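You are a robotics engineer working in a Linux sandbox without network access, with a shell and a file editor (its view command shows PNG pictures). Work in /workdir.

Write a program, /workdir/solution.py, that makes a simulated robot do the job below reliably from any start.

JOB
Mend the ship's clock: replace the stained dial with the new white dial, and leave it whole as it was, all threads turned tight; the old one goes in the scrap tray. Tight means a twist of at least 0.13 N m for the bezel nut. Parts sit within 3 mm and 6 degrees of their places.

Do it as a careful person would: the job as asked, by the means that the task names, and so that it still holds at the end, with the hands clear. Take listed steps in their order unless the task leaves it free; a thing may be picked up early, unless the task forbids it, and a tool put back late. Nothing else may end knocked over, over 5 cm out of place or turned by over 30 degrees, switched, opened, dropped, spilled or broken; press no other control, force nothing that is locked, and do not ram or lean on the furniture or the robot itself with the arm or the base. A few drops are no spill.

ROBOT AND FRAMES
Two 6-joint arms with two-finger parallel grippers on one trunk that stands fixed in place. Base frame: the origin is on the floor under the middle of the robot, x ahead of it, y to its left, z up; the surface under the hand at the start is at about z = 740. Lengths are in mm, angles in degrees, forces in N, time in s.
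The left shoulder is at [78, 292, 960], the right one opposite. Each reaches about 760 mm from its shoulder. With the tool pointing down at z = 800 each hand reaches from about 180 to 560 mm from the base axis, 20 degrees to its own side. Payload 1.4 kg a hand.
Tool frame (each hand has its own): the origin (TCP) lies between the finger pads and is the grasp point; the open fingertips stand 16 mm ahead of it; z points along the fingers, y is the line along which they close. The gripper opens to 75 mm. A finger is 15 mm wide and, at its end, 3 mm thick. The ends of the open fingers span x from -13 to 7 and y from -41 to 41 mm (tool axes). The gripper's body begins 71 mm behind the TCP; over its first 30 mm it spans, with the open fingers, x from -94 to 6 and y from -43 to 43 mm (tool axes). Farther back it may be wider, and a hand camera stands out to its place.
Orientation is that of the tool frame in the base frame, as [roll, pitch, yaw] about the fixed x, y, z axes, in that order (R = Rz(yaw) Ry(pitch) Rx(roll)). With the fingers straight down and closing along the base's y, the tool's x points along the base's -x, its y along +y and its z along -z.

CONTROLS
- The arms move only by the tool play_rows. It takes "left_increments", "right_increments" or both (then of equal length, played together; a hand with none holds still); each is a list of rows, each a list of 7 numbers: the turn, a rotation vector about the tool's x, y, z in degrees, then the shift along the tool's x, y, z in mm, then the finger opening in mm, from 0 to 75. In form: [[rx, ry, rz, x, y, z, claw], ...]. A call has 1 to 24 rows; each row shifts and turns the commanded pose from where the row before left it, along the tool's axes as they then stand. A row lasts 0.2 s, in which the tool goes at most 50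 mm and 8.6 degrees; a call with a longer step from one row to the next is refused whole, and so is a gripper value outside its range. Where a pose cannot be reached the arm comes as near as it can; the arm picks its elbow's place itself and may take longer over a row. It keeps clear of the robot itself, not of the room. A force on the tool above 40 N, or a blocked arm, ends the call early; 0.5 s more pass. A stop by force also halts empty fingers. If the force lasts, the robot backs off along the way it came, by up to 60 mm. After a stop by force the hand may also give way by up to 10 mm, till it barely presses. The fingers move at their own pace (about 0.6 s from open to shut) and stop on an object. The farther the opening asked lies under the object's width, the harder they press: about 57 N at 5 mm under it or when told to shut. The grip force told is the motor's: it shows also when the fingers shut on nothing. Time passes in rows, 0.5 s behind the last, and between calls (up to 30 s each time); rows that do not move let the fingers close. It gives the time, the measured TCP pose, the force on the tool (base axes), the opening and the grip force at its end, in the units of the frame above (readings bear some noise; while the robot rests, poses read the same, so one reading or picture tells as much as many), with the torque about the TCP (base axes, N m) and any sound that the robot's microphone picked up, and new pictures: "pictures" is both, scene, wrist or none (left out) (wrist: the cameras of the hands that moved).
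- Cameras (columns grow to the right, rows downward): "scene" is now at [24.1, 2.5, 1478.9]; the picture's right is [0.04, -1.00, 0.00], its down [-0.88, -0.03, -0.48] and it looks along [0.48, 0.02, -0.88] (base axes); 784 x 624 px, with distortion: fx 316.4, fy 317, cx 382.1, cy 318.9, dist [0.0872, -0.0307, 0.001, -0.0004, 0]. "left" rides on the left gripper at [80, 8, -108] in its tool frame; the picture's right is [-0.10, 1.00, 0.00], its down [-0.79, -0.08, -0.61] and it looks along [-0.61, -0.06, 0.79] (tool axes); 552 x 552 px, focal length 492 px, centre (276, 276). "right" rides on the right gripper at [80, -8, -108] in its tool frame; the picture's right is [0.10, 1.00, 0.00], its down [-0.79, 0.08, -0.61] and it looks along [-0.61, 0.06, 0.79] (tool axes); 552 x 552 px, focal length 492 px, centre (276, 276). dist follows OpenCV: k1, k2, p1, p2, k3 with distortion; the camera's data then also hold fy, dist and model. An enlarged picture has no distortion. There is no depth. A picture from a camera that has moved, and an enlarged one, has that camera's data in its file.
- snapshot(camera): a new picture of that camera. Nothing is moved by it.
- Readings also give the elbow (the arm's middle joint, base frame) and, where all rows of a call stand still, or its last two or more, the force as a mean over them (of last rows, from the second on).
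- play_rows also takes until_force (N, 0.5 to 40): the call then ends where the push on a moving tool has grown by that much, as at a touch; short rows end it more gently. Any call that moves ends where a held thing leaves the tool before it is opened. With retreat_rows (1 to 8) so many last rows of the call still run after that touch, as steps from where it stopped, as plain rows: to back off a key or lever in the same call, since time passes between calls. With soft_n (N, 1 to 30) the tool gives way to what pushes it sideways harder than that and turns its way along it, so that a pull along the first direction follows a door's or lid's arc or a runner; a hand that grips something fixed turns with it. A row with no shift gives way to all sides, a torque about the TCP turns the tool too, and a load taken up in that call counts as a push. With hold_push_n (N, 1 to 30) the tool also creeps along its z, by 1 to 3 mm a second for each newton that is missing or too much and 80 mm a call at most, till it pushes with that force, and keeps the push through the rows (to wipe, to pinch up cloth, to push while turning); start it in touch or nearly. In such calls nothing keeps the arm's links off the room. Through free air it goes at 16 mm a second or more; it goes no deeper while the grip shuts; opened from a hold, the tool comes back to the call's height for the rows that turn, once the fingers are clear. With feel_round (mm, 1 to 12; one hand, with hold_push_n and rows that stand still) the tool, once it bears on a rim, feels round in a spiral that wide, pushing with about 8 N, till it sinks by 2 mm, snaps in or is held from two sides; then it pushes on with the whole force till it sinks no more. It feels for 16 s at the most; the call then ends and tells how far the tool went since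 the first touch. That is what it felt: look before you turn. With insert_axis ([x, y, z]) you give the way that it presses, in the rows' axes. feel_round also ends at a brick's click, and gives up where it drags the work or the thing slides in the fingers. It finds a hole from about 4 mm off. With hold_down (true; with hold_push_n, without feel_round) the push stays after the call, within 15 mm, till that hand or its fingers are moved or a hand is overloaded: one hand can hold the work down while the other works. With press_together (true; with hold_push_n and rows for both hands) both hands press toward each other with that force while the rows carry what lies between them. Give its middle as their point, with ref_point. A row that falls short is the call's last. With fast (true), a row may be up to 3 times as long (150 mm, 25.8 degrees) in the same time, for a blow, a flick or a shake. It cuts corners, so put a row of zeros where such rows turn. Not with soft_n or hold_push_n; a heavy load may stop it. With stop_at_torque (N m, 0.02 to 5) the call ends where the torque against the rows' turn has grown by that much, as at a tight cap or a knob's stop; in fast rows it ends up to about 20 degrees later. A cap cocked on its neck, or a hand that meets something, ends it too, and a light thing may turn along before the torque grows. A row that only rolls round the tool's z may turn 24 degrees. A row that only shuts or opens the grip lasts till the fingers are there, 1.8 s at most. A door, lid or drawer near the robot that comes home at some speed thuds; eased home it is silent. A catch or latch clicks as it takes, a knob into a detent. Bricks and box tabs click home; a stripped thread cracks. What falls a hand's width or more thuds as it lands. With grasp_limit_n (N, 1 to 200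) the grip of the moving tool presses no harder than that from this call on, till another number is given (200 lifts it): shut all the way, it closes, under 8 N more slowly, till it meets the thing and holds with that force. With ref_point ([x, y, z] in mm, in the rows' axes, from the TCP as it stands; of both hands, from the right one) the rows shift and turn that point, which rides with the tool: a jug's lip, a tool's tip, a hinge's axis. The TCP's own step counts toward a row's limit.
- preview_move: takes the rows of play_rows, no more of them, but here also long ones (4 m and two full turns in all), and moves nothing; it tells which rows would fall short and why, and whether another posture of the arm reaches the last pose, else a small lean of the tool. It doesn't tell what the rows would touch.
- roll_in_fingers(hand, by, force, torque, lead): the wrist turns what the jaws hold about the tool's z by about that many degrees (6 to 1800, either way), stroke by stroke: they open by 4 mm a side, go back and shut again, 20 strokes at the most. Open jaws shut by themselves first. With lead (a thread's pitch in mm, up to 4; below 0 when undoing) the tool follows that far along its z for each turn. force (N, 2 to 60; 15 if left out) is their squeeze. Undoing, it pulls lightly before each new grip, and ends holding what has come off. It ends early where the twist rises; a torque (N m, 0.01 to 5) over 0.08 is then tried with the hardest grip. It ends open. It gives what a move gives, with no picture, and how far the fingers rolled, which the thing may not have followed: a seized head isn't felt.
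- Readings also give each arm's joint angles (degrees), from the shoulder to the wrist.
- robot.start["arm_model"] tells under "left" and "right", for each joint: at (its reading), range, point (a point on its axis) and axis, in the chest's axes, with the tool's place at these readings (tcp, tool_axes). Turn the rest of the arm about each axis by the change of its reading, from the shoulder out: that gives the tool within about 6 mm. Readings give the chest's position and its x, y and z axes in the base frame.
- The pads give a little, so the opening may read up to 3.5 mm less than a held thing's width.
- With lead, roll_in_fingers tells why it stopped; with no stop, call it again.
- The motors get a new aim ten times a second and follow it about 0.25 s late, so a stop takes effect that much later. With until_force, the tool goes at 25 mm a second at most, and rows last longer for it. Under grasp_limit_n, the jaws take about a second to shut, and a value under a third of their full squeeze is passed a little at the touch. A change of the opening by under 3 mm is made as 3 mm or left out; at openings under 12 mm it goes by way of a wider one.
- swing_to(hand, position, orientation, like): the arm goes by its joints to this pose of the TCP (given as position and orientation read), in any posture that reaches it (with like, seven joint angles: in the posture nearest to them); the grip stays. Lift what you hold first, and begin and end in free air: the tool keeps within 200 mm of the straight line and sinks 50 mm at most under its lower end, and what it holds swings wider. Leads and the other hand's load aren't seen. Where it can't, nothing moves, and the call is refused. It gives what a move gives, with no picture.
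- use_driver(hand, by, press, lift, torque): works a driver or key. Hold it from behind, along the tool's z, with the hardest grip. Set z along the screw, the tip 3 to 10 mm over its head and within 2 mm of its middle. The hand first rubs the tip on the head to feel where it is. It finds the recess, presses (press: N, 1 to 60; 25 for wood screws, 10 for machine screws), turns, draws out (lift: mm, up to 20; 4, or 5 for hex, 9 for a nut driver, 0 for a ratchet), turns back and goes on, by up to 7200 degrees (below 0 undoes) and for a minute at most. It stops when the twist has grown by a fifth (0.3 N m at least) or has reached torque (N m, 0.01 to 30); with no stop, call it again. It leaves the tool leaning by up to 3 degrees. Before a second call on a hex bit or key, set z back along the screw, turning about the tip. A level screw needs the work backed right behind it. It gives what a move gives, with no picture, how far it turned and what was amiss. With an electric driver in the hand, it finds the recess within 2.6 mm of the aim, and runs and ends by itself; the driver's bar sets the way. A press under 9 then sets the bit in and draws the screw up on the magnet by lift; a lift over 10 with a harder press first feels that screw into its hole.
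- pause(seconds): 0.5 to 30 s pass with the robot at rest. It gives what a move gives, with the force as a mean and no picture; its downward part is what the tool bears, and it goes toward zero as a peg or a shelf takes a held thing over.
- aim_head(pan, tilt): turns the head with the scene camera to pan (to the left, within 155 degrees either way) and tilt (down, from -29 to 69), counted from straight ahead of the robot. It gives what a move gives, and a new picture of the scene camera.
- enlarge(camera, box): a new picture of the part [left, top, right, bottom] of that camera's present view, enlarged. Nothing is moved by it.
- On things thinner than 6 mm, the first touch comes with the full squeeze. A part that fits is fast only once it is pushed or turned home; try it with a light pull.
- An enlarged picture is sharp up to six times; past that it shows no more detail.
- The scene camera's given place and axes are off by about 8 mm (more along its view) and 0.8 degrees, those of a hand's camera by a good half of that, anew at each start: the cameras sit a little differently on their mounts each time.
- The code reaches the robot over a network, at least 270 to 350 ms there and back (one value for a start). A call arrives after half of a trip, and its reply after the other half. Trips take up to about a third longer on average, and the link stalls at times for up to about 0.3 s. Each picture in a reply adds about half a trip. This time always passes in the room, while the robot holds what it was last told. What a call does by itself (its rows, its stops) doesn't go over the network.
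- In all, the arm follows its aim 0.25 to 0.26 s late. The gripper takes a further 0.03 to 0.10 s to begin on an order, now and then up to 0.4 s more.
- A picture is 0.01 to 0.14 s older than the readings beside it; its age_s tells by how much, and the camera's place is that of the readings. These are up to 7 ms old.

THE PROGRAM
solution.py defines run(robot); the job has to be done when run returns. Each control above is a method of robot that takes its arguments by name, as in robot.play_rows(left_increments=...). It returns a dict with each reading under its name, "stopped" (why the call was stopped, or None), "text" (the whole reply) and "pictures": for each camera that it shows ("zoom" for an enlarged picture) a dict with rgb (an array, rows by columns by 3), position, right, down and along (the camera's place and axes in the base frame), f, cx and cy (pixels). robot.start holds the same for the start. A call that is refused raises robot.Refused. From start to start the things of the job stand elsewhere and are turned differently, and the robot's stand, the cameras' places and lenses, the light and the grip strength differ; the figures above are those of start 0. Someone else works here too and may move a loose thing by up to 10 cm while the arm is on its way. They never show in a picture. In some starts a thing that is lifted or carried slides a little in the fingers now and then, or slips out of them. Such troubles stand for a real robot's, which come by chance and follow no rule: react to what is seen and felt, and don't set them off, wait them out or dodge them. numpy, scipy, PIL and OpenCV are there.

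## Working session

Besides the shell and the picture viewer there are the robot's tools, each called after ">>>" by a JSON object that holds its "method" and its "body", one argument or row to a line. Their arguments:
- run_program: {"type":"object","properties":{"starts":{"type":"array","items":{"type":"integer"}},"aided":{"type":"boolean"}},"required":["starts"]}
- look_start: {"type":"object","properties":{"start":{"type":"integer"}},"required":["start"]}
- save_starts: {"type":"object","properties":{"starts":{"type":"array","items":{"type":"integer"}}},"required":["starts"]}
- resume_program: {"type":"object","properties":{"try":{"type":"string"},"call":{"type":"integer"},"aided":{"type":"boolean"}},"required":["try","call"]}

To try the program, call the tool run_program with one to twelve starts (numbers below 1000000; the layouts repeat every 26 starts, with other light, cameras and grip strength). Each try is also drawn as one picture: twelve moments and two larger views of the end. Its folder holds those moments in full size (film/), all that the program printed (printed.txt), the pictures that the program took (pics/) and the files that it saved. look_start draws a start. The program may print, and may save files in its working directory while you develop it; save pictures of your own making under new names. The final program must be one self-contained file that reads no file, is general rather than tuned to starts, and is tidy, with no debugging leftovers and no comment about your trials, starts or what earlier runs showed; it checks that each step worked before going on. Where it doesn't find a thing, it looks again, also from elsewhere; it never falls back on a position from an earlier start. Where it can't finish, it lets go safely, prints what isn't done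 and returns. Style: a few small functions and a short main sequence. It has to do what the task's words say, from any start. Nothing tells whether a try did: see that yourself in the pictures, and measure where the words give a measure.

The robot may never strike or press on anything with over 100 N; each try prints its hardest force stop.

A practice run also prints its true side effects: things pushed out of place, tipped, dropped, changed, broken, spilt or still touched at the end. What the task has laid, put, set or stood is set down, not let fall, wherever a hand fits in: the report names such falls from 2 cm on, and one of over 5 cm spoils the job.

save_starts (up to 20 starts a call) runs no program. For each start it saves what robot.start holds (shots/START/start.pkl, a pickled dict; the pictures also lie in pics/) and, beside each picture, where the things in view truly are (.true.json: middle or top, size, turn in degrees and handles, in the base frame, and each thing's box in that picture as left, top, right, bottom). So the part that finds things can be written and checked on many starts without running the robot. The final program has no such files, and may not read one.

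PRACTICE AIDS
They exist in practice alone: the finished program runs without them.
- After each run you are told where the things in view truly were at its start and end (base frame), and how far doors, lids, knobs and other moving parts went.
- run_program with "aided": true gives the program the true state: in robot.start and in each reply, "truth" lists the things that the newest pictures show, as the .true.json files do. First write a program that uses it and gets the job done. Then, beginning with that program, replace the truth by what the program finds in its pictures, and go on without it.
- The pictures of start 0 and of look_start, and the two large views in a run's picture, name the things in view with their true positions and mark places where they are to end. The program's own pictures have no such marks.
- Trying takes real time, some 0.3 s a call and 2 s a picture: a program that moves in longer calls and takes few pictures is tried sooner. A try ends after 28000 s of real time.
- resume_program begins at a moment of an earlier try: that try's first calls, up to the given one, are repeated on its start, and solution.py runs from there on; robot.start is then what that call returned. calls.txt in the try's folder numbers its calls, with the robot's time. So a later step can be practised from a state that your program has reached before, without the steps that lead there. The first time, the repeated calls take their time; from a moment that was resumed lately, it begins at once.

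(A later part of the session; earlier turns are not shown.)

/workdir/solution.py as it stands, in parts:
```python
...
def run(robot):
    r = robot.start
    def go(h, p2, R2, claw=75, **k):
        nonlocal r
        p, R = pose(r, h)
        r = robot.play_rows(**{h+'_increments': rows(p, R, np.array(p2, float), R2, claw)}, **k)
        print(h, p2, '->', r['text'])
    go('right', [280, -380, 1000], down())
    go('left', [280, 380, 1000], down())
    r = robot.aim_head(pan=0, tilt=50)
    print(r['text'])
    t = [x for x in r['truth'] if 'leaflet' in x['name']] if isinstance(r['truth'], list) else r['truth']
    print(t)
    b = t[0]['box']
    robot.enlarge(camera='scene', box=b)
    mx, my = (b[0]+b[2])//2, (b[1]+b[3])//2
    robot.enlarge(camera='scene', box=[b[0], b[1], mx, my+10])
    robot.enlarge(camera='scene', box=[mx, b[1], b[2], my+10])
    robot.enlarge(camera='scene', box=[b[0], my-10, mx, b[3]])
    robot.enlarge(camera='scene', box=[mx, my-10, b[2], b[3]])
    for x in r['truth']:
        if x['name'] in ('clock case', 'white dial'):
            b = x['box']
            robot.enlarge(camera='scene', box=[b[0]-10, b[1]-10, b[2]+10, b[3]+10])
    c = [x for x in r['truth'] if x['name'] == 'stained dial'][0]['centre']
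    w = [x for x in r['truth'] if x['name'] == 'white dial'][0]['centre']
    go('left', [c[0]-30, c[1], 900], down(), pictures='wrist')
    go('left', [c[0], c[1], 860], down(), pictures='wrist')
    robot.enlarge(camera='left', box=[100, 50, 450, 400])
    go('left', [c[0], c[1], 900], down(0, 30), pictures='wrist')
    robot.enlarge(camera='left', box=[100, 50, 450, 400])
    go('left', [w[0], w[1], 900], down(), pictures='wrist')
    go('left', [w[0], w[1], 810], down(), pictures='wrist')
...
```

View /workdir/tmp/m0.png

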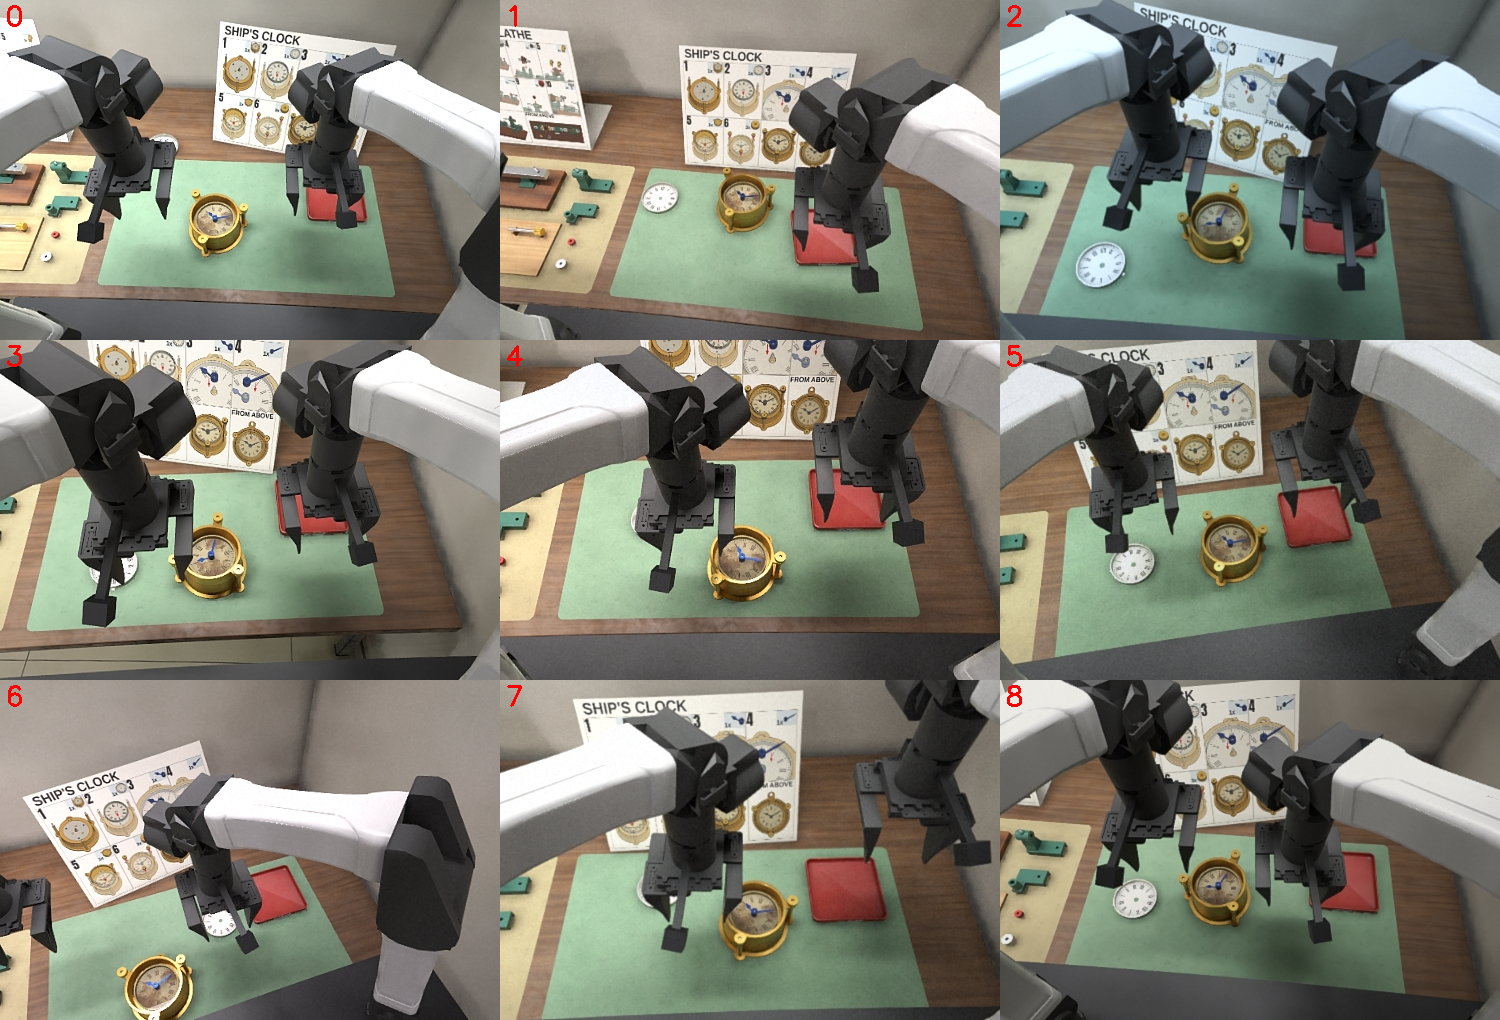

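```bash
cd /workdir; ls runs/004_start13 runs/004_start13/pics; cat runs/004_start13/calls.txt
```

```text
runs/004_start13:
calls.txt
film
film.png
pics
printed.txt
solution.py

runs/004_start13/pics:
000_left.json
000_left.png
000_right.json
000_right.png
000_scene.json
000_scene.png
004_scene.json
004_scene.png
1 2.8 s play_rows
2 5.2 s play_rows
3 6.7 s aim_head
```

View /workdir/runs/004_start13/film.png

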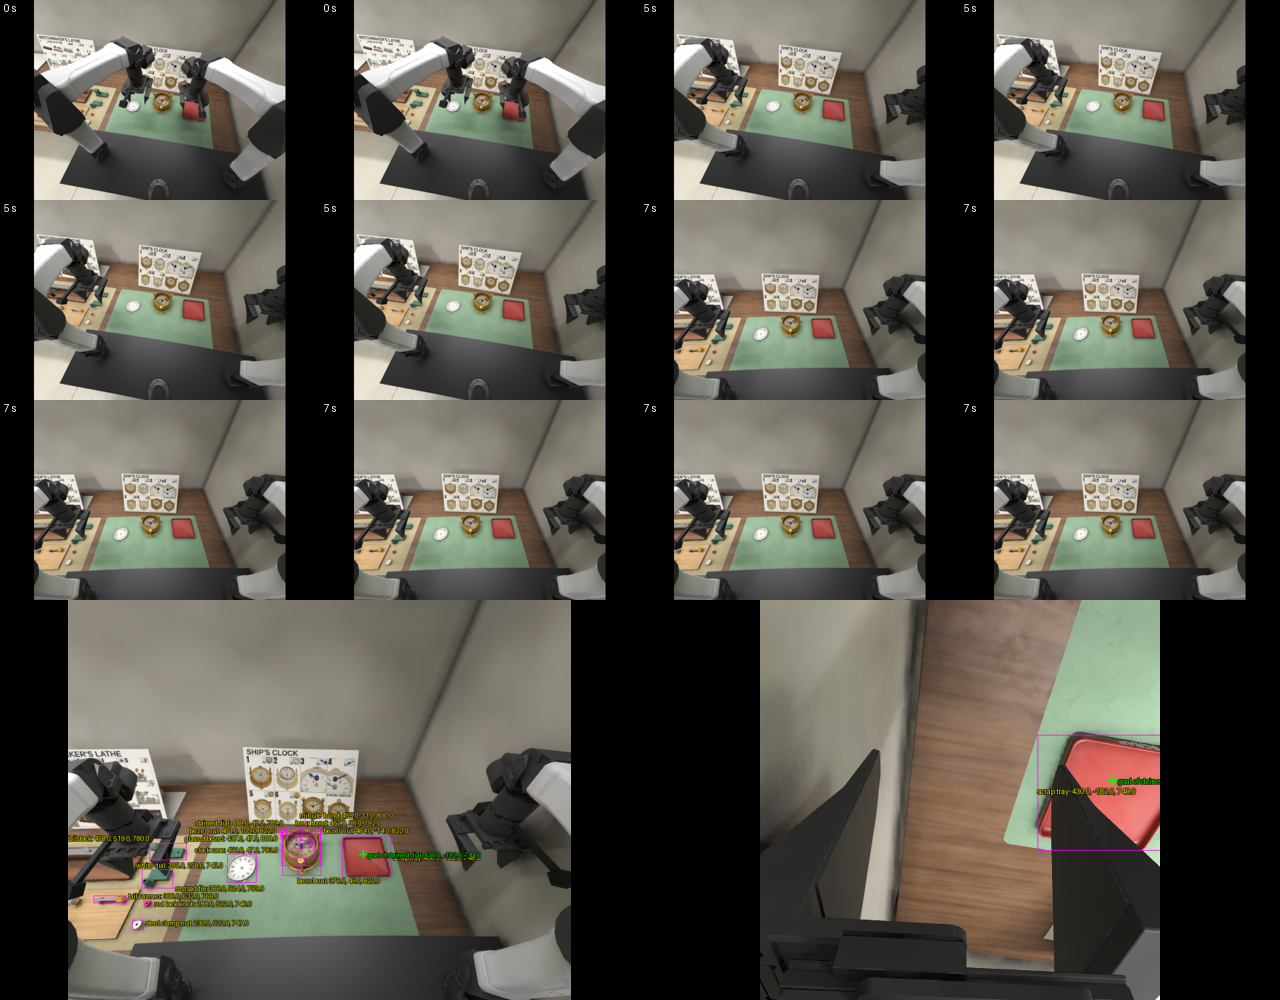

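```bash
cd /workdir; python3 - <<'E'
s=open('solution.py').read()
s=s.replace("""    t = [x for x in r['truth'] if 'leaflet' in x['name']] if isinstance(r['truth'], list) else r['truth']
    print(t)
    b = t[0]['box']
""","    b=[268,225,458,355]\n    print(r['truth'])\n").replace("print(h, p2, '->', r['text'])","print(h,p2,r[h+'_position'],r[h+'_orientation'],r[h+'_force'])").replace("print(r['text'])","")
open('solution.py','w').write(s)
E
```

```text
(no output)
```

>>> {"method": "run_program", "body": {
  "starts": [13],
  "aided": true
}}

```text
start 13: the program crashed; ended at 10 s after 8 calls; force stops 0; side effects: none; picture: runs/005_start13/film.png
truly, at the start (base frame, mm): clock case middle [452.0, 47.0, 783.0], turned -89.0 degrees; white dial middle [395.0, 258.0, 745.0], turned 110.0 degrees; glazed bezel middle [437.0, 47.0, 800.0], turned -89.0 degrees; hour hand middle [452.0, 56.0, 792.0], turned -89.0 degrees; minute hand middle [455.0, 33.0, 800.0], turned -89.0 degrees; bezel nut middle [484.0, -14.0, 822.0], turned -89.0 degrees; bezel nut middle [481.0, 109.0, 822.0], turned -89.0 degrees; bezel nut middle [376.0, 45.0, 822.0], turned -89.0 degrees; stained dial middle [449.0, 47.0, 789.0], turned -89.0 degrees; scrap tray top [430.0, -182.0, 744.0], turned -90.0 degrees; scrap tray middle [430.0, -182.0, 748.0], turned -90.0 degrees; ship clock leaflet middle [671.0, 49.0, 873.0], turned -94.0 degrees
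truly, at the end (base frame, mm): clock case middle [452.0, 47.0, 783.0], turned -89.0 degrees; white dial middle [395.0, 258.0, 745.0], turned 110.0 degrees; glazed bezel middle [437.0, 47.0, 800.0], turned -89.0 degrees; hour hand middle [452.0, 56.0, 792.0], turned -89.0 degrees; minute hand middle [455.0, 33.0, 800.0], turned -89.0 degrees; bezel nut middle [484.0, -14.0, 822.0], turned -89.0 degrees; bezel nut middle [481.0, 109.0, 822.0], turned -89.0 degrees; bezel nut middle [376.0, 45.0, 822.0], turned -89.0 degrees; stained dial middle [449.0, 47.0, 789.0], turned -89.0 degrees; scrap tray top [430.0, -182.0, 744.0], turned -90.0 degrees; red lock knob middle [288.0, 522.0, 746.0], turned -90.0 degrees; steel clamp nut middle [230.0, 522.0, 747.0], turned -90.0 degrees; rest saddle middle [366.0, 524.0, 759.0], turned -90.0 degrees; tailstock middle [458.0, 519.0, 780.0], turned -90.0 degrees; tail runner middle [300.0, 632.0, 766.0], turned -90.0 degrees; scrap tray middle [430.0, -182.0, 748.0], turned -90.0 degrees
0, 783.0], 'size': [145.0, 174.0, 86.0], 'yaw': -89.0, 'tilt': 0, 'foot_top_z': [740.0, 826.0]}, {'name': 'white dial', 'centre': [395.0, 258.0, 745.0], 'size': [97.0, 100.0, 11.0], 'yaw': 110.0, 'tilt': 0, 'foot_top_z': [740.0, 751.0]}, {'name': 'glazed bezel', 'centre': [437.0, 47.0, 800.0], 'size': [141.0, 140.0, 32.0], 'yaw': -89.0, 'tilt': 0, 'foot_top_z': [784.0, 816.0]}, {'name': 'hour hand', 'centre': [452.0, 56.0, 792.0], 'size': [30.0, 24.0, 9.0], 'yaw': -89.0, 'tilt': 0, 'foot_top_z': [787.0, 796.0]}, {'name': 'minute hand', 'centre': [455.0, 33.0, 800.0], 'size': [42.0, 28.0, 8.0], 'yaw': -89.0, 'tilt': 0, 'foot_top_z': [796.0, 804.0]}, {'name': 'bezel nut', 'centre': [484.0, -14.0, 822.0], 'size': [20.0, 19.0, 13.0], 'yaw': -89.0, 'tilt':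 0, 'foot_top_z': [816.0, 829.0]}, {'name': 'bezel nut', 'centre': [481.0, 109.0, 822.0], 'size': [20.0, 19.0, 13.0], 'yaw': -89.0, 'tilt': 0, 'foot_top_z': [816.0, 829.0]}, {'name': 'bezel nut', 'centre': [376.0, 45.0, 822.0], 'size': [20.0, 19.0, 13.0], 'yaw': -89.0, 'tilt': 0, 'foot_top_z': [816.0, 829.0]}, {'name': 'stained dial', 'centre': [449.0, 47.0, 789.0], 'size': [97.0, 100.0, 11.0], 'yaw': -89.0, 'tilt': 0, 'foot_top_z': [784.0, 795.0]}, {'name': 'scrap tray', 'top': [430.0, -182.0, 744.0], 'size': [138.0, 138.0], 'yaw': -90.0}, {'name': 'red lock knob', 'centre': [288.0, 522.0, 746.0], 'size': [16.0, 15.0, 13.0], 'yaw': -90.0, 'tilt': 0, 'foot_top_z': [740.0, 753.0]}, {'name': 'steel clamp nut', 'centre': [230.0, 522.0, 747.0], 'size': [22.0, 21.0, 14.0], 'yaw': -90.0, 'tilt': 0, 'foot_top_z': [740.0, 754.0]}, {'name': 'rest saddle', 'centre': [366.0, 524.0, 759.0], 'size': [62.0, 57.0, 38.0], 'yaw': -90.0, 'tilt': 0, 'foot_top_z': [740.0, 778.0]}, {'name': 'tailstock', 'centre': [458.0, 519.0, 780.0], 'size': [80.0, 34.0, 81.0], 'yaw': -90.0, 'tilt': 0, 'foot_top_z': [740.0, 821.0]}, {'name': 'tail runner', 'centre': [300.0, 632.0, 766.0], 'size': [86.0, 18.0, 18.0], 'yaw': -90.0, 'tilt': 0, 'foot_top_z': [757.0, 775.0]}, {'name': 'scrap tray', 'centre': [430.0, -182.0, 748.0], 'size': [150.0, 150.0, 16.0], 'yaw': -90.0, 'tilt': 0, 'foot_top_z': [740.0, 756.0]}]
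Traceback (most recent call last):
  File "solution.py", line 40, in run
    b = x['box']
        ~^^^^^^^
KeyError: 'box'
```

```bash
cd /workdir; ls runs/005_start13/pics; python3 - <<'E'
s=open('solution.py').read()
a=s.index("    r = robot.aim_head"); b=s.index("    c = [x for")
s=s[:a]+"    r = robot.aim_head(pan=0, tilt=50)\n"+s[b:]
open('solution.py','w').write(s)
E
```

```text
000_left.json
000_left.png
000_right.json
000_right.png
000_scene.json
000_scene.png
004_scene.json
004_scene.png
005_zoom.json
005_zoom.png
006_zoom.json
006_zoom.png
007_zoom.json
007_zoom.png
008_zoom.json
008_zoom.png
009_zoom.json
009_zoom.png
```

>>> {"method": "run_program", "body": {
  "starts": [13],
  "aided": true
}}

```text
start 13: the program ran to its end; ended at 20 s after 11 calls; force stops 0; side effects: none; picture: runs/006_start13/film.png
truly, at the start (base frame, mm): clock case middle [452.0, 47.0, 783.0], turned -89.0 degrees; white dial middle [395.0, 258.0, 745.0], turned 110.0 degrees; glazed bezel middle [437.0, 47.0, 800.0], turned -89.0 degrees; hour hand middle [452.0, 56.0, 792.0], turned -89.0 degrees; minute hand middle [455.0, 33.0, 800.0], turned -89.0 degrees; bezel nut middle [484.0, -14.0, 822.0], turned -89.0 degrees; bezel nut middle [481.0, 109.0, 822.0], turned -89.0 degrees; bezel nut middle [376.0, 45.0, 822.0], turned -89.0 degrees; stained dial middle [449.0, 47.0, 789.0], turned -89.0 degrees; scrap tray top [430.0, -182.0, 744.0], turned -90.0 degrees; scrap tray middle [430.0, -182.0, 748.0], turned -90.0 degrees; ship clock leaflet middle [671.0, 49.0, 873.0], turned -94.0 degrees
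truly, at the end (base frame, mm): clock case middle [452.0, 47.0, 783.0], turned -89.0 degrees; white dial middle [395.0, 258.0, 745.0], turned 110.0 degrees; glazed bezel middle [437.0, 47.0, 800.0], turned -89.0 degrees; hour hand middle [452.0, 56.0, 792.0], turned -89.0 degrees; minute hand middle [455.0, 33.0, 800.0], turned -89.0 degrees; bezel nut middle [484.0, -14.0, 822.0], turned -89.0 degrees; bezel nut middle [481.0, 109.0, 822.0], turned -89.0 degrees; bezel nut middle [376.0, 45.0, 822.0], turned -89.0 degrees; stained dial middle [449.0, 47.0, 789.0], turned -89.0 degrees; scrap tray top [430.0, -182.0, 744.0], turned -90.0 degrees; rest saddle middle [366.0, 524.0, 759.0], turned -90.0 degrees; tailstock middle [458.0, 519.0, 780.0], turned -90.0 degrees; ship clock leaflet middle [671.0, 49.0, 873.0], turned -94.0 degrees; scrap tray middle [430.0, -182.0, 748.0], turned -90.0 degrees; tail runner middle [300.0, 632.0, 766.0], turned -90.0 degrees
right [280, -380, 1000] [278.5, -382.8, 1000.4] [-179.5, 0.0, 179.8] [-2.7, 1.5, -2.0]
left [280, 380, 1000] [278.5, 381.2, 999.8] [179.5, -0.7, -179.8] [-1.8, -1.3, -1.9]
left [419.0, 47.0, 900] [417.2, 44.7, 906.1] [-179.2, 0.6, 179.7] [-8.7, 5.9, -1.9]
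left [449.0, 47.0, 860] [450.0, 45.2, 860.5] [-179.7, 0.1, -180.0] [-9.2, 4.8, -0.2]
left [449.0, 47.0, 900] [449.9, 46.2, 863.5] [179.6, -2.4, -179.8] [-5.1, 2.5, -0.4]
left [395.0, 258.0, 900] [398.0, 260.2, 896.9] [180.0, -0.7, -179.8] [6.3, -1.2, 1.1]
left [395.0, 258.0, 810] [395.6, 258.9, 814.5] [-179.7, 0.5, 179.7] [0.9, 0.2, 2.1]
```

View /workdir/runs/005_start13/pics/005_zoom.png

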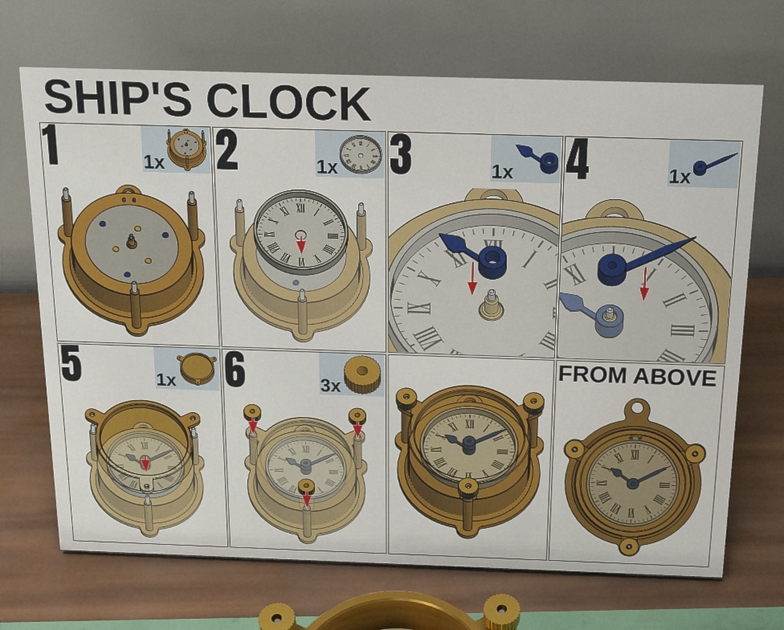

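```bash
cd /workdir; ls runs/006_start13/pics; cat > mt.py <<'E'
import sys,cv2,numpy as np
out,cols=sys.argv[1],int(sys.argv[2]); sz=int(sys.argv[3])
ims=[]
for f in sys.argv[4:]:
    im=cv2.imread(f); k=sz/max(im.shape[:2]); im=cv2.resize(im,None,fx=k,fy=k,interpolation=cv2.INTER_AREA if k<1 else cv2.INTER_CUBIC)
    c=np.zeros((sz,sz,3),np.uint8); c[:im.shape[0],:im.shape[1]]=im
    cv2.putText(c,f.split('/')[-1][:-4],(5,18),0,0.55,(0,0,255),2); ims.append(c)
while len(ims)%cols: ims.append(ims[0]*0)
cv2.imwrite(out,np.vstack([np.hstack(ims[i:i+cols]) for i in range(0,len(ims),cols)]))
E
python3 mt.py tmp/a.png 2 750 runs/005_start13/pics/00[6-9]_zoom.png;  python3 mt.py tmp/b.png 3 552 $(ls runs/006_start13/pics/*.png | tail -8)
```

```text
000_left.json
000_left.png
000_right.json
000_right.png
000_scene.json
000_scene.png
004_scene.json
004_scene.png
005_left.json
005_left.png
006_left.json
006_left.png
008_zoom.json
008_zoom.png
009_left.json
009_left.png
010_zoom.json
010_zoom.png
011_left.json
011_left.png
013_left.json
013_left.png
014_zoom.json
014_zoom.png
```

View /workdir/tmp/a.png

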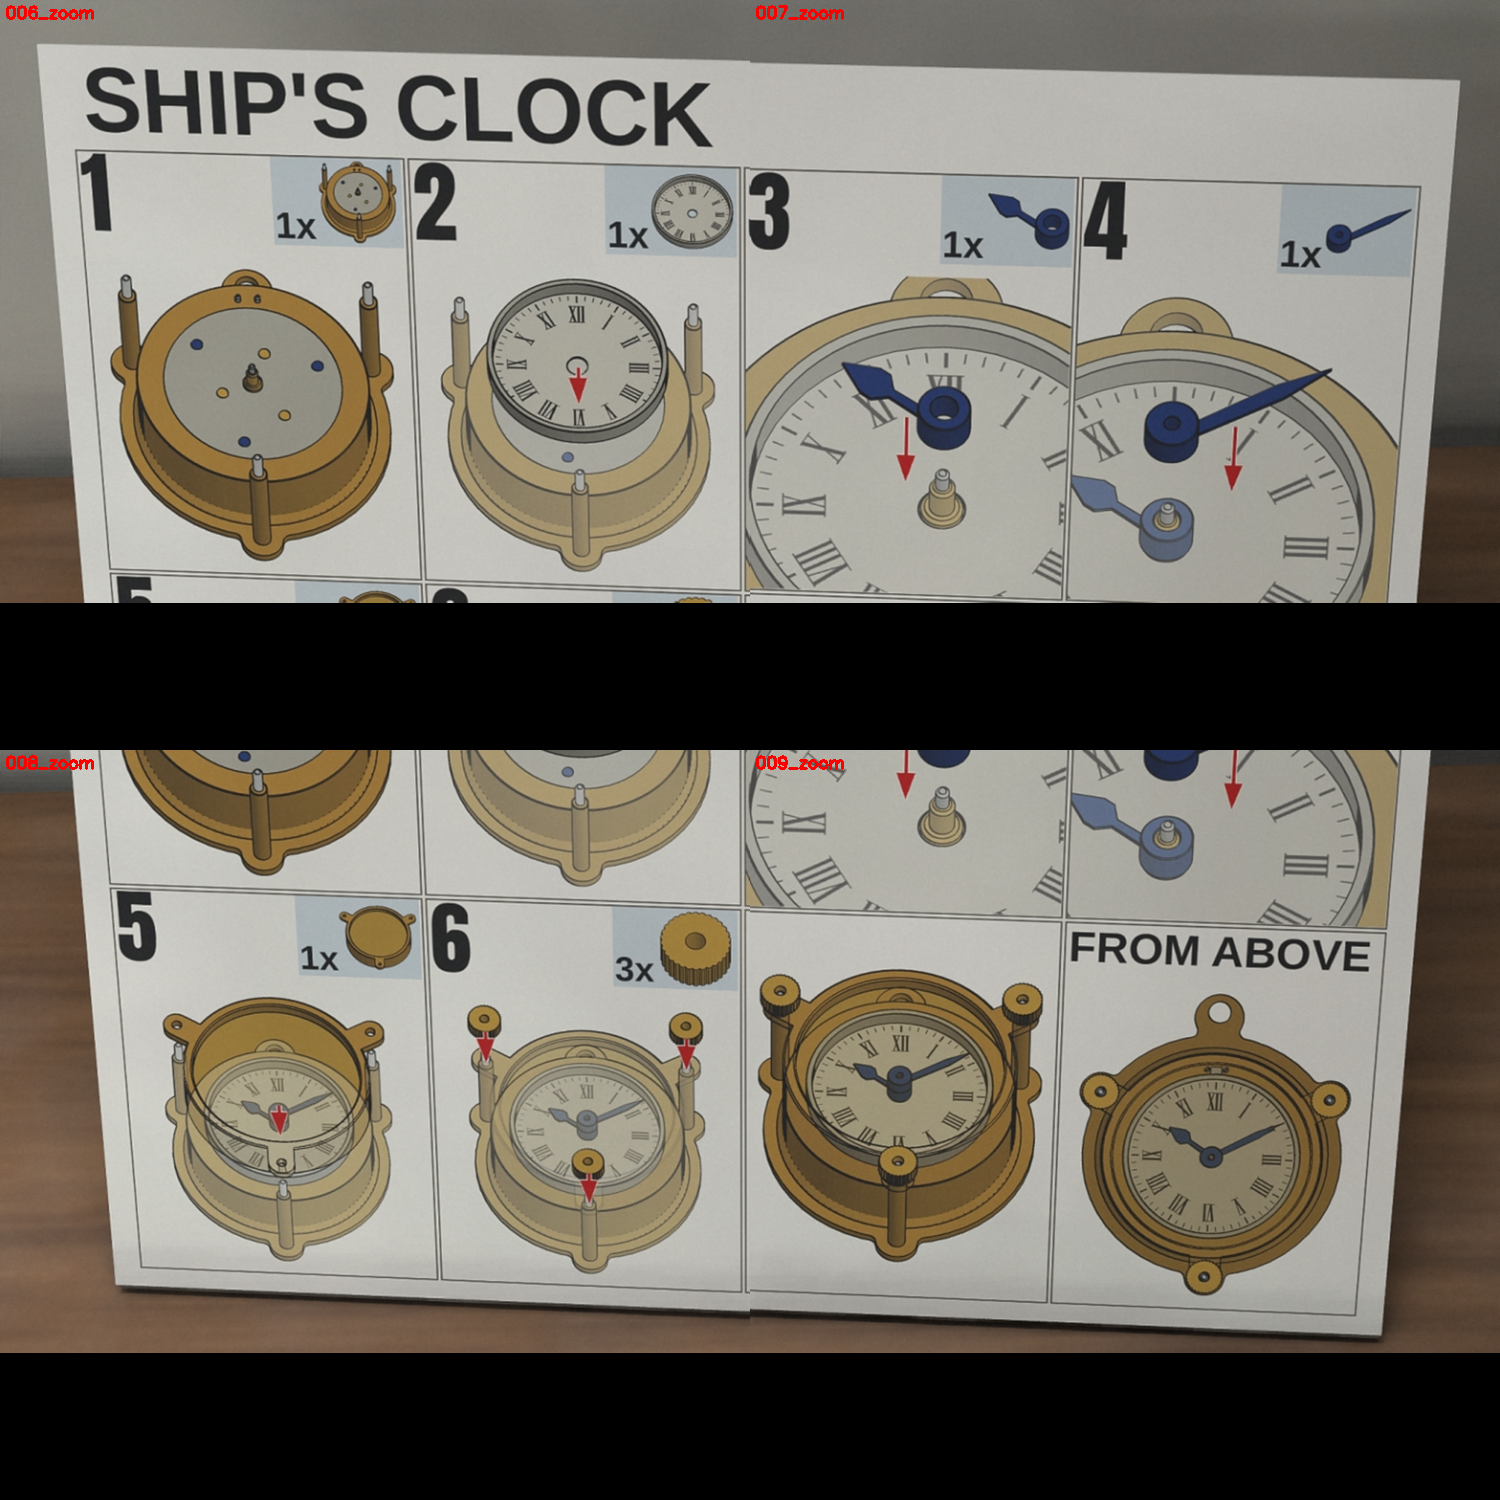

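View /workdir/tmp/b.png

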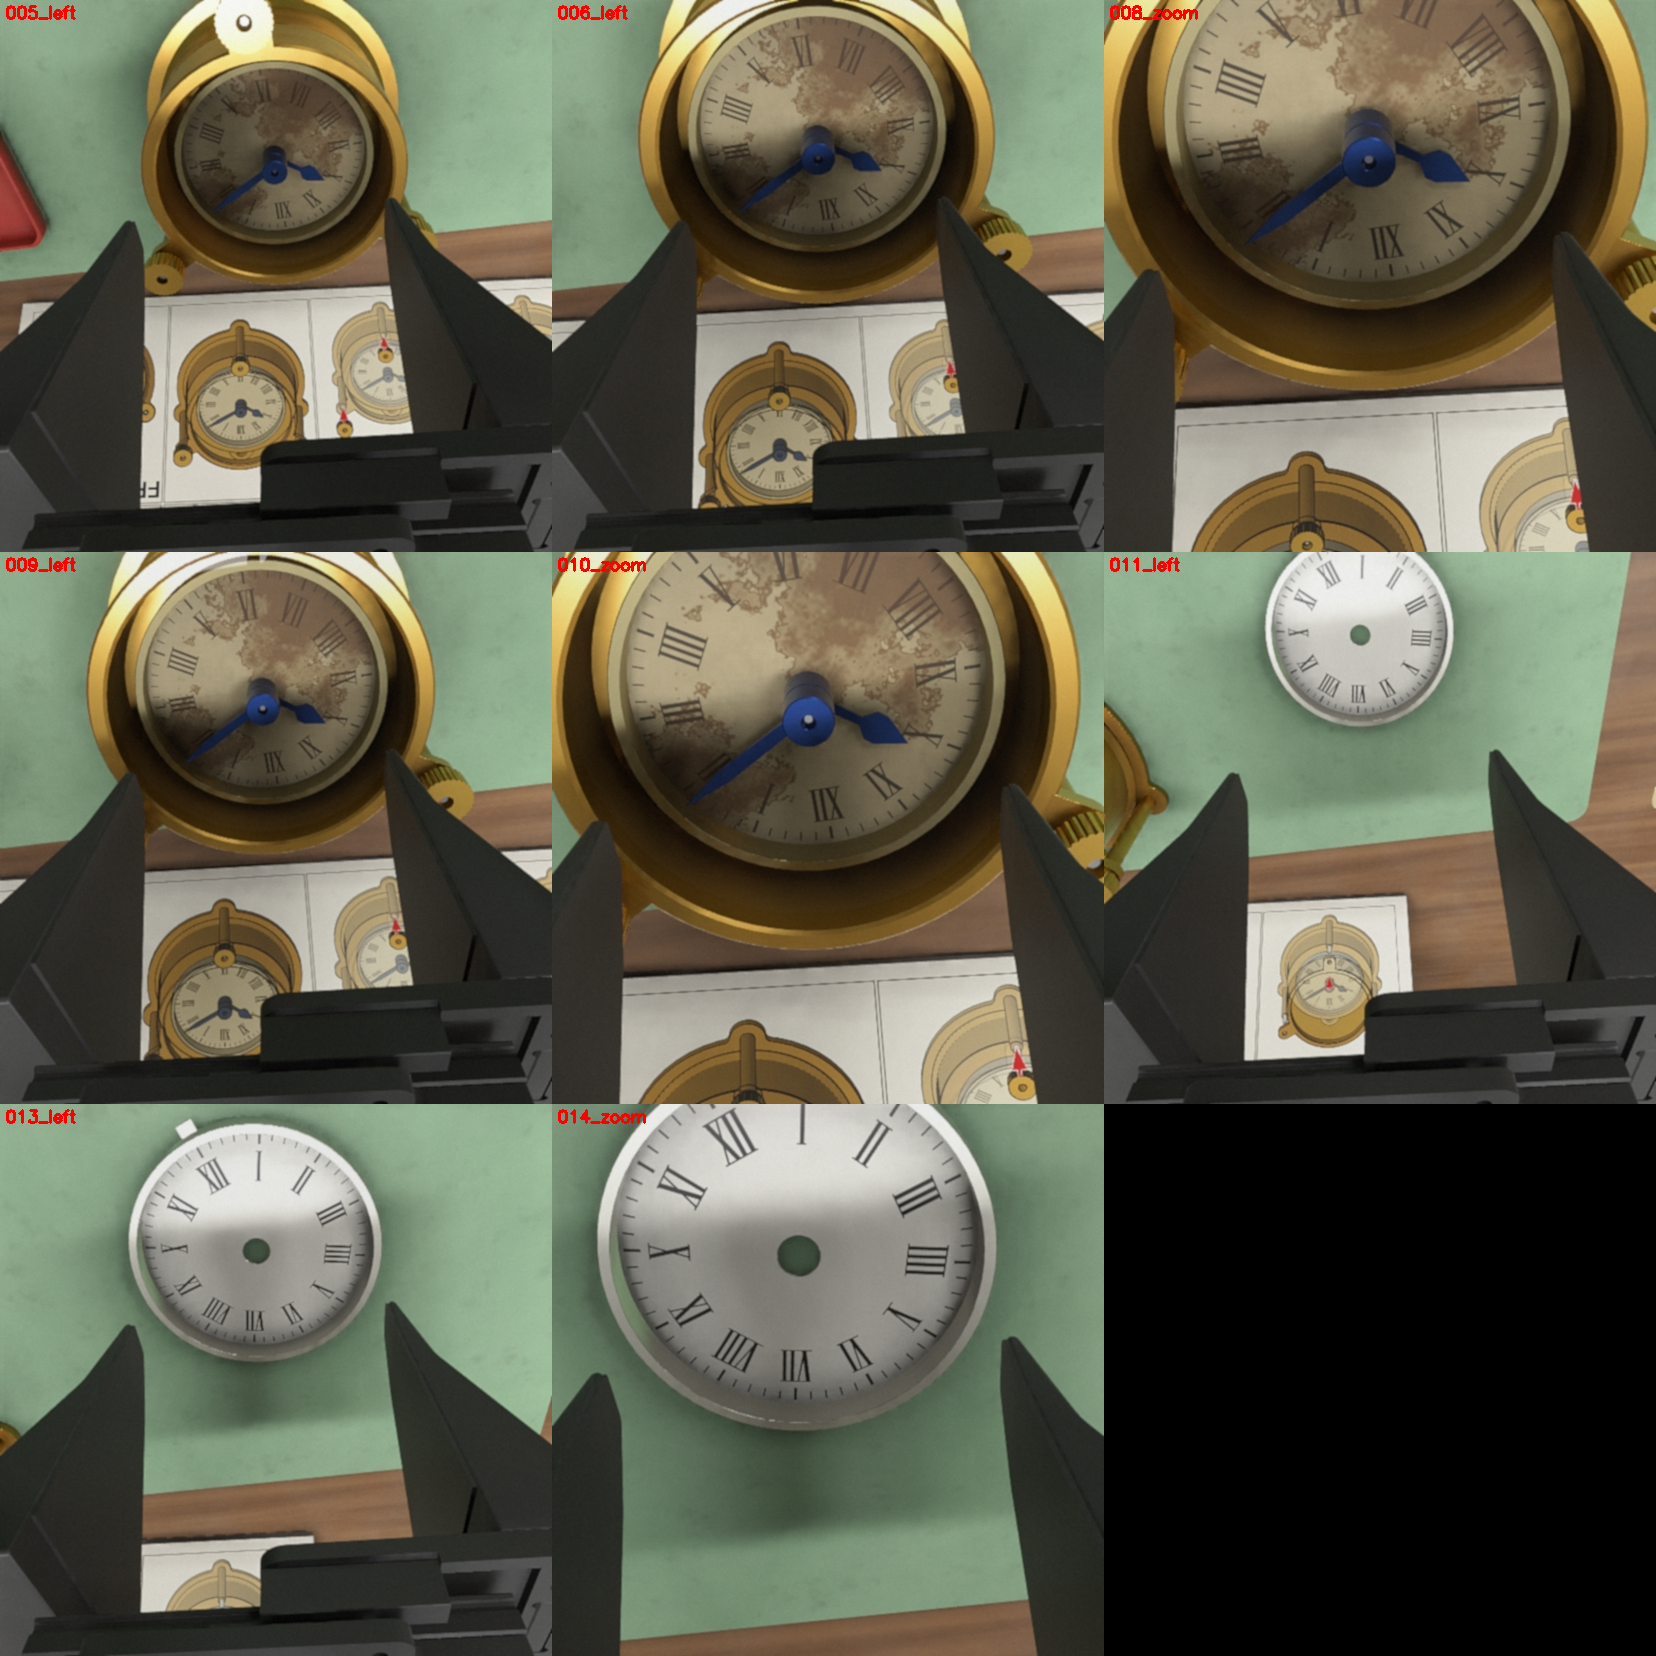

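```bash
cd /workdir; mkdir -p dev; cat > dev/base0.py <<'E'
import numpy as np, pickle, json
from scipy.spatial.transform import Rotation as Rot
np.set_printoptions(precision=2, suppress=True, linewidth=160)

def pose(r, h):
    return np.array(r[h+'_position']), Rot.from_euler('xyz', r[h+'_orientation'], degrees=True).as_matrix()

def down(yaw=0, pitch=0):
    return Rot.from_euler('z', yaw, degrees=True).as_matrix() @ Rot.from_euler('y', -pitch, degrees=True).as_matrix() @ np.diag([-1., 1, -1])

def rows(p, R, p2, R2, claw, step=30):
    rv = Rot.from_matrix(R.T @ R2).as_rotvec()
    n = int(max(1, np.ceil(np.linalg.norm(p2-p)/step), np.ceil(np.degrees(np.linalg.norm(rv))/7)))
    out = []
    for i in range(n):
        Ri = R @ Rot.from_rotvec(rv*i/n).as_matrix()
        out.append([float(v) for v in list(np.degrees(rv/n)) + list(Ri.T @ (p2-p)/n) + [claw]])
    return out

class Log:
    def __init__(s, robot):
        s.robot = robot; s.log = []; s.r = robot.start
    def __getattr__(s, name):
        def f(**k):
            r = getattr(s.robot, name)(**k)
            if 'left_position' in r: s.r = r
            s.log.append((name, k, r))
            return r
        return f
    def save(s):
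        pickle.dump((s.robot.start, s.log), open('log.pkl', 'wb'))
E
cat > dev/e1.py <<'E'
def run(robot):
    L = Log(robot)
    def show(tag, h='left'):
        r = L.r
        print(tag, r['time_s'], r[h+'_position'], r[h+'_orientation'], r[h+'_force'], r[h+'_joint angles'], r['stopped'])
    def go(h, p2, R2, claw=75, **k):
        p, R = pose(L.r, h)
        rr = rows(p, R, np.array(p2, float), R2, claw)
        for i in range(0, len(rr), 24):
            L.play_rows(**{h+'_increments': rr[i:i+24]}, **k)
        show('go %s' % (p2,), h)
    go('right', [280, -300, 1000], down())
    go('left', [400, 150, 880], down())
    for i in range(2):
        L.play_rows(left_increments=[[0,0,0,0,0,0,75]]); show('zero')
    L.pause(seconds=2); show('pause')
    for ax in (3, 4, 5):
        for sg in (1, -1):
            for i in range(6):
                row = [0,0,0,0,0,0,75]; row[ax] = sg*1.0
                L.play_rows(left_increments=[row]); show('ax%d %+d' % (ax, sg))
    for ax in (0, 2):
        for sg in (1, -1):
            for i in range(4):
                row = [0,0,0,0,0,0,75]; row[ax] = sg*0.5
                L.play_rows(left_increments=[row]); show('ax%d %+d' % (ax, sg))
    r = L.preview_move(left_increments=[[0,0,0,-200,0,0,75]]); print(r['text'])
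    L.save()
E
cat dev/base0.py dev/e1.py > solution.py
```

```text
(no output)
```

>>> {"method": "run_program", "body": {
  "starts": [13]
}}

```text
start 13: the program ran to its end; ended at 68 s after 58 calls; force stops 0; side effects: none; picture: runs/007_start13/film.png
truly, at the start (base frame, mm): clock case middle [452.0, 47.0, 783.0], turned -89.0 degrees; white dial middle [395.0, 258.0, 745.0], turned 110.0 degrees; glazed bezel middle [437.0, 47.0, 800.0], turned -89.0 degrees; hour hand middle [452.0, 56.0, 792.0], turned -89.0 degrees; minute hand middle [455.0, 33.0, 800.0], turned -89.0 degrees; bezel nut middle [484.0, -14.0, 822.0], turned -89.0 degrees; bezel nut middle [481.0, 109.0, 822.0], turned -89.0 degrees; bezel nut middle [376.0, 45.0, 822.0], turned -89.0 degrees; stained dial middle [449.0, 47.0, 789.0], turned -89.0 degrees; scrap tray top [430.0, -182.0, 744.0], turned -90.0 degrees; scrap tray middle [430.0, -182.0, 748.0], turned -90.0 degrees; ship clock leaflet middle [671.0, 49.0, 873.0], turned -94.0 degrees
truly, at the end (base frame, mm): clock case middle [452.0, 47.0, 783.0], turned -89.0 degrees; white dial middle [395.0, 258.0, 745.0], turned 110.0 degrees; glazed bezel middle [437.0, 47.0, 800.0], turned -89.0 degrees; hour hand middle [452.0, 56.0, 792.0], turned -89.0 degrees; minute hand middle [455.0, 33.0, 800.0], turned -89.0 degrees; bezel nut middle [484.0, -14.0, 822.0], turned -89.0 degrees; bezel nut middle [481.0, 109.0, 822.0], turned -89.0 degrees; bezel nut middle [376.0, 45.0, 822.0], turned -89.0 degrees; stained dial middle [449.0, 47.0, 789.0], turned -89.0 degrees; scrap tray top [430.0, -182.0, 744.0], turned -90.0 degrees; ship clock leaflet middle [671.0, 49.0, 873.0], turned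 -94.0 degrees; scrap tray middle [430.0, -182.0, 748.0], turned -90.0 degrees
[-179.9, 0.2, 180.0] [-1.7, 1.1, -0.2] [21.3, 33.8, 0.0, 83.9, 62.1, 90.0, 21.4] None
ax5 -1 47.9 [399.6, 150.4, 878.5] [180.0, 0.1, -179.9] [-1.3, 1.1, -1.3] [21.3, 33.8, 0.0, 83.9, 62.2, 90.0, 21.3] None
ax5 -1 49.0 [399.3, 149.6, 879.3] [-180.0, 0.0, -179.9] [-1.3, 1.2, -2.9] [21.4, 33.7, 0.0, 83.8, 62.4, 90.0, 21.5] None
ax0 +1 50.1 [400.9, 150.0, 880.7] [-179.6, 0.1, -179.8] [4.8, -2.1, -0.1] [21.1, 33.7, 0.0, 83.5, 62.5, 89.6, 21.4] None
ax0 +1 51.1 [400.5, 149.3, 879.6] [-179.4, 0.1, -179.8] [1.7, -0.1, -0.7] [21.1, 33.7, 0.0, 83.7, 62.3, 89.4, 21.4] None
ax0 +1 52.3 [400.6, 149.5, 878.9] [-178.8, 0.0, -179.7] [2.0, -1.1, -0.3] [20.9, 33.6, 0.0, 84.1, 61.9, 88.8, 21.2] None
ax0 +1 53.5 [399.8, 149.4, 878.0] [-178.2, -0.2, 179.9] [-1.6, -0.1, -0.4] [20.7, 33.5, 0.0, 84.5, 61.5, 88.3, 20.6] None
ax0 -1 54.7 [399.7, 148.1, 879.6] [-178.4, 0.0, 179.8] [6.6, -0.8, 0.2] [21.0, 33.4, 0.0, 84.2, 61.8, 88.5, 20.7] None
ax0 -1 55.8 [400.6, 149.5, 881.0] [-178.6, -0.1, 179.8] [4.8, -2.0, 0.2] [20.9, 33.6, 0.0, 83.7, 62.3, 88.6, 20.7] None
ax0 -1 56.9 [400.7, 150.5, 880.2] [-179.3, 0.1, -179.8] [-5.7, 3.2, -1.2] [20.9, 33.6, 0.0, 83.7, 62.4, 89.4, 21.2] None
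ax0 -1 58.1 [399.7, 149.9, 880.9] [-179.6, 0.0, 180.0] [-3.3, 0.8, -0.7] [21.2, 33.6, 0.0, 83.6, 62.6, 89.6, 21.3] None
ax2 +1 59.2 [399.6, 150.3, 881.3] [-179.6, 0.0, 179.6] [2.5, -0.3, -0.4] [21.3, 33.6, 0.0, 83.5, 62.8, 89.6, 20.9] None
ax2 +1 60.4 [399.6, 150.4, 881.2] [-179.8, -0.1, 179.4] [-0.5, 0.3, 0.2] [21.3, 33.7, 0.0, 83.3, 62.9, 89.8, 20.7] None
ax2 +1 61.5 [399.7, 150.4, 881.3] [-179.8, 0.0, 179.1] [-0.1, 0.4, -0.5] [21.3, 33.7, 0.0, 83.4, 62.9, 89.8, 20.4] None
ax2 +1 62.6 [399.2, 150.5, 880.8] [-179.8, 0.0, 178.2] [1.0, -1.3, 0.2] [21.4, 33.7, 0.0, 83.5, 62.8, 89.8, 19.7] None
ax2 -1 63.7 [399.1, 150.4, 880.7] [-179.8, -0.1, 178.3] [0.5, 0.6, 0.1] [21.4, 33.7, 0.0, 83.5, 62.8, 89.8, 19.7] None
ax2 -1 64.7 [399.1, 150.2, 880.7] [-179.8, -0.1, 178.7] [0.7, 0.3, -0.6] [21.4, 33.7, 0.0, 83.5, 62.8, 89.8, 20.1] None
ax2 -1 65.8 [399.2, 150.1, 880.7] [-179.8, -0.1, 179.3] [-0.2, -0.3, -0.9] [21.4, 33.7, 0.0, 83.5, 62.8, 89.8, 20.7] None
ax2 -1 66.9 [399.3, 149.9, 880.5] [-179.8, 0.0, 179.9] [2.2, -0.6, -0.3] [21.3, 33.7, 0.0, 83.6, 62.7, 89.8, 21.2] None
left hand would fall short: row 1 (row 1: joint 4 at its end (1 is at the shoulder); short by 99.0 mm and 0.0 degrees; no clear posture reaches the last pose from here; it does with the tool turned by [0.0, -30.0, 0.0] degrees about the base axes)
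```

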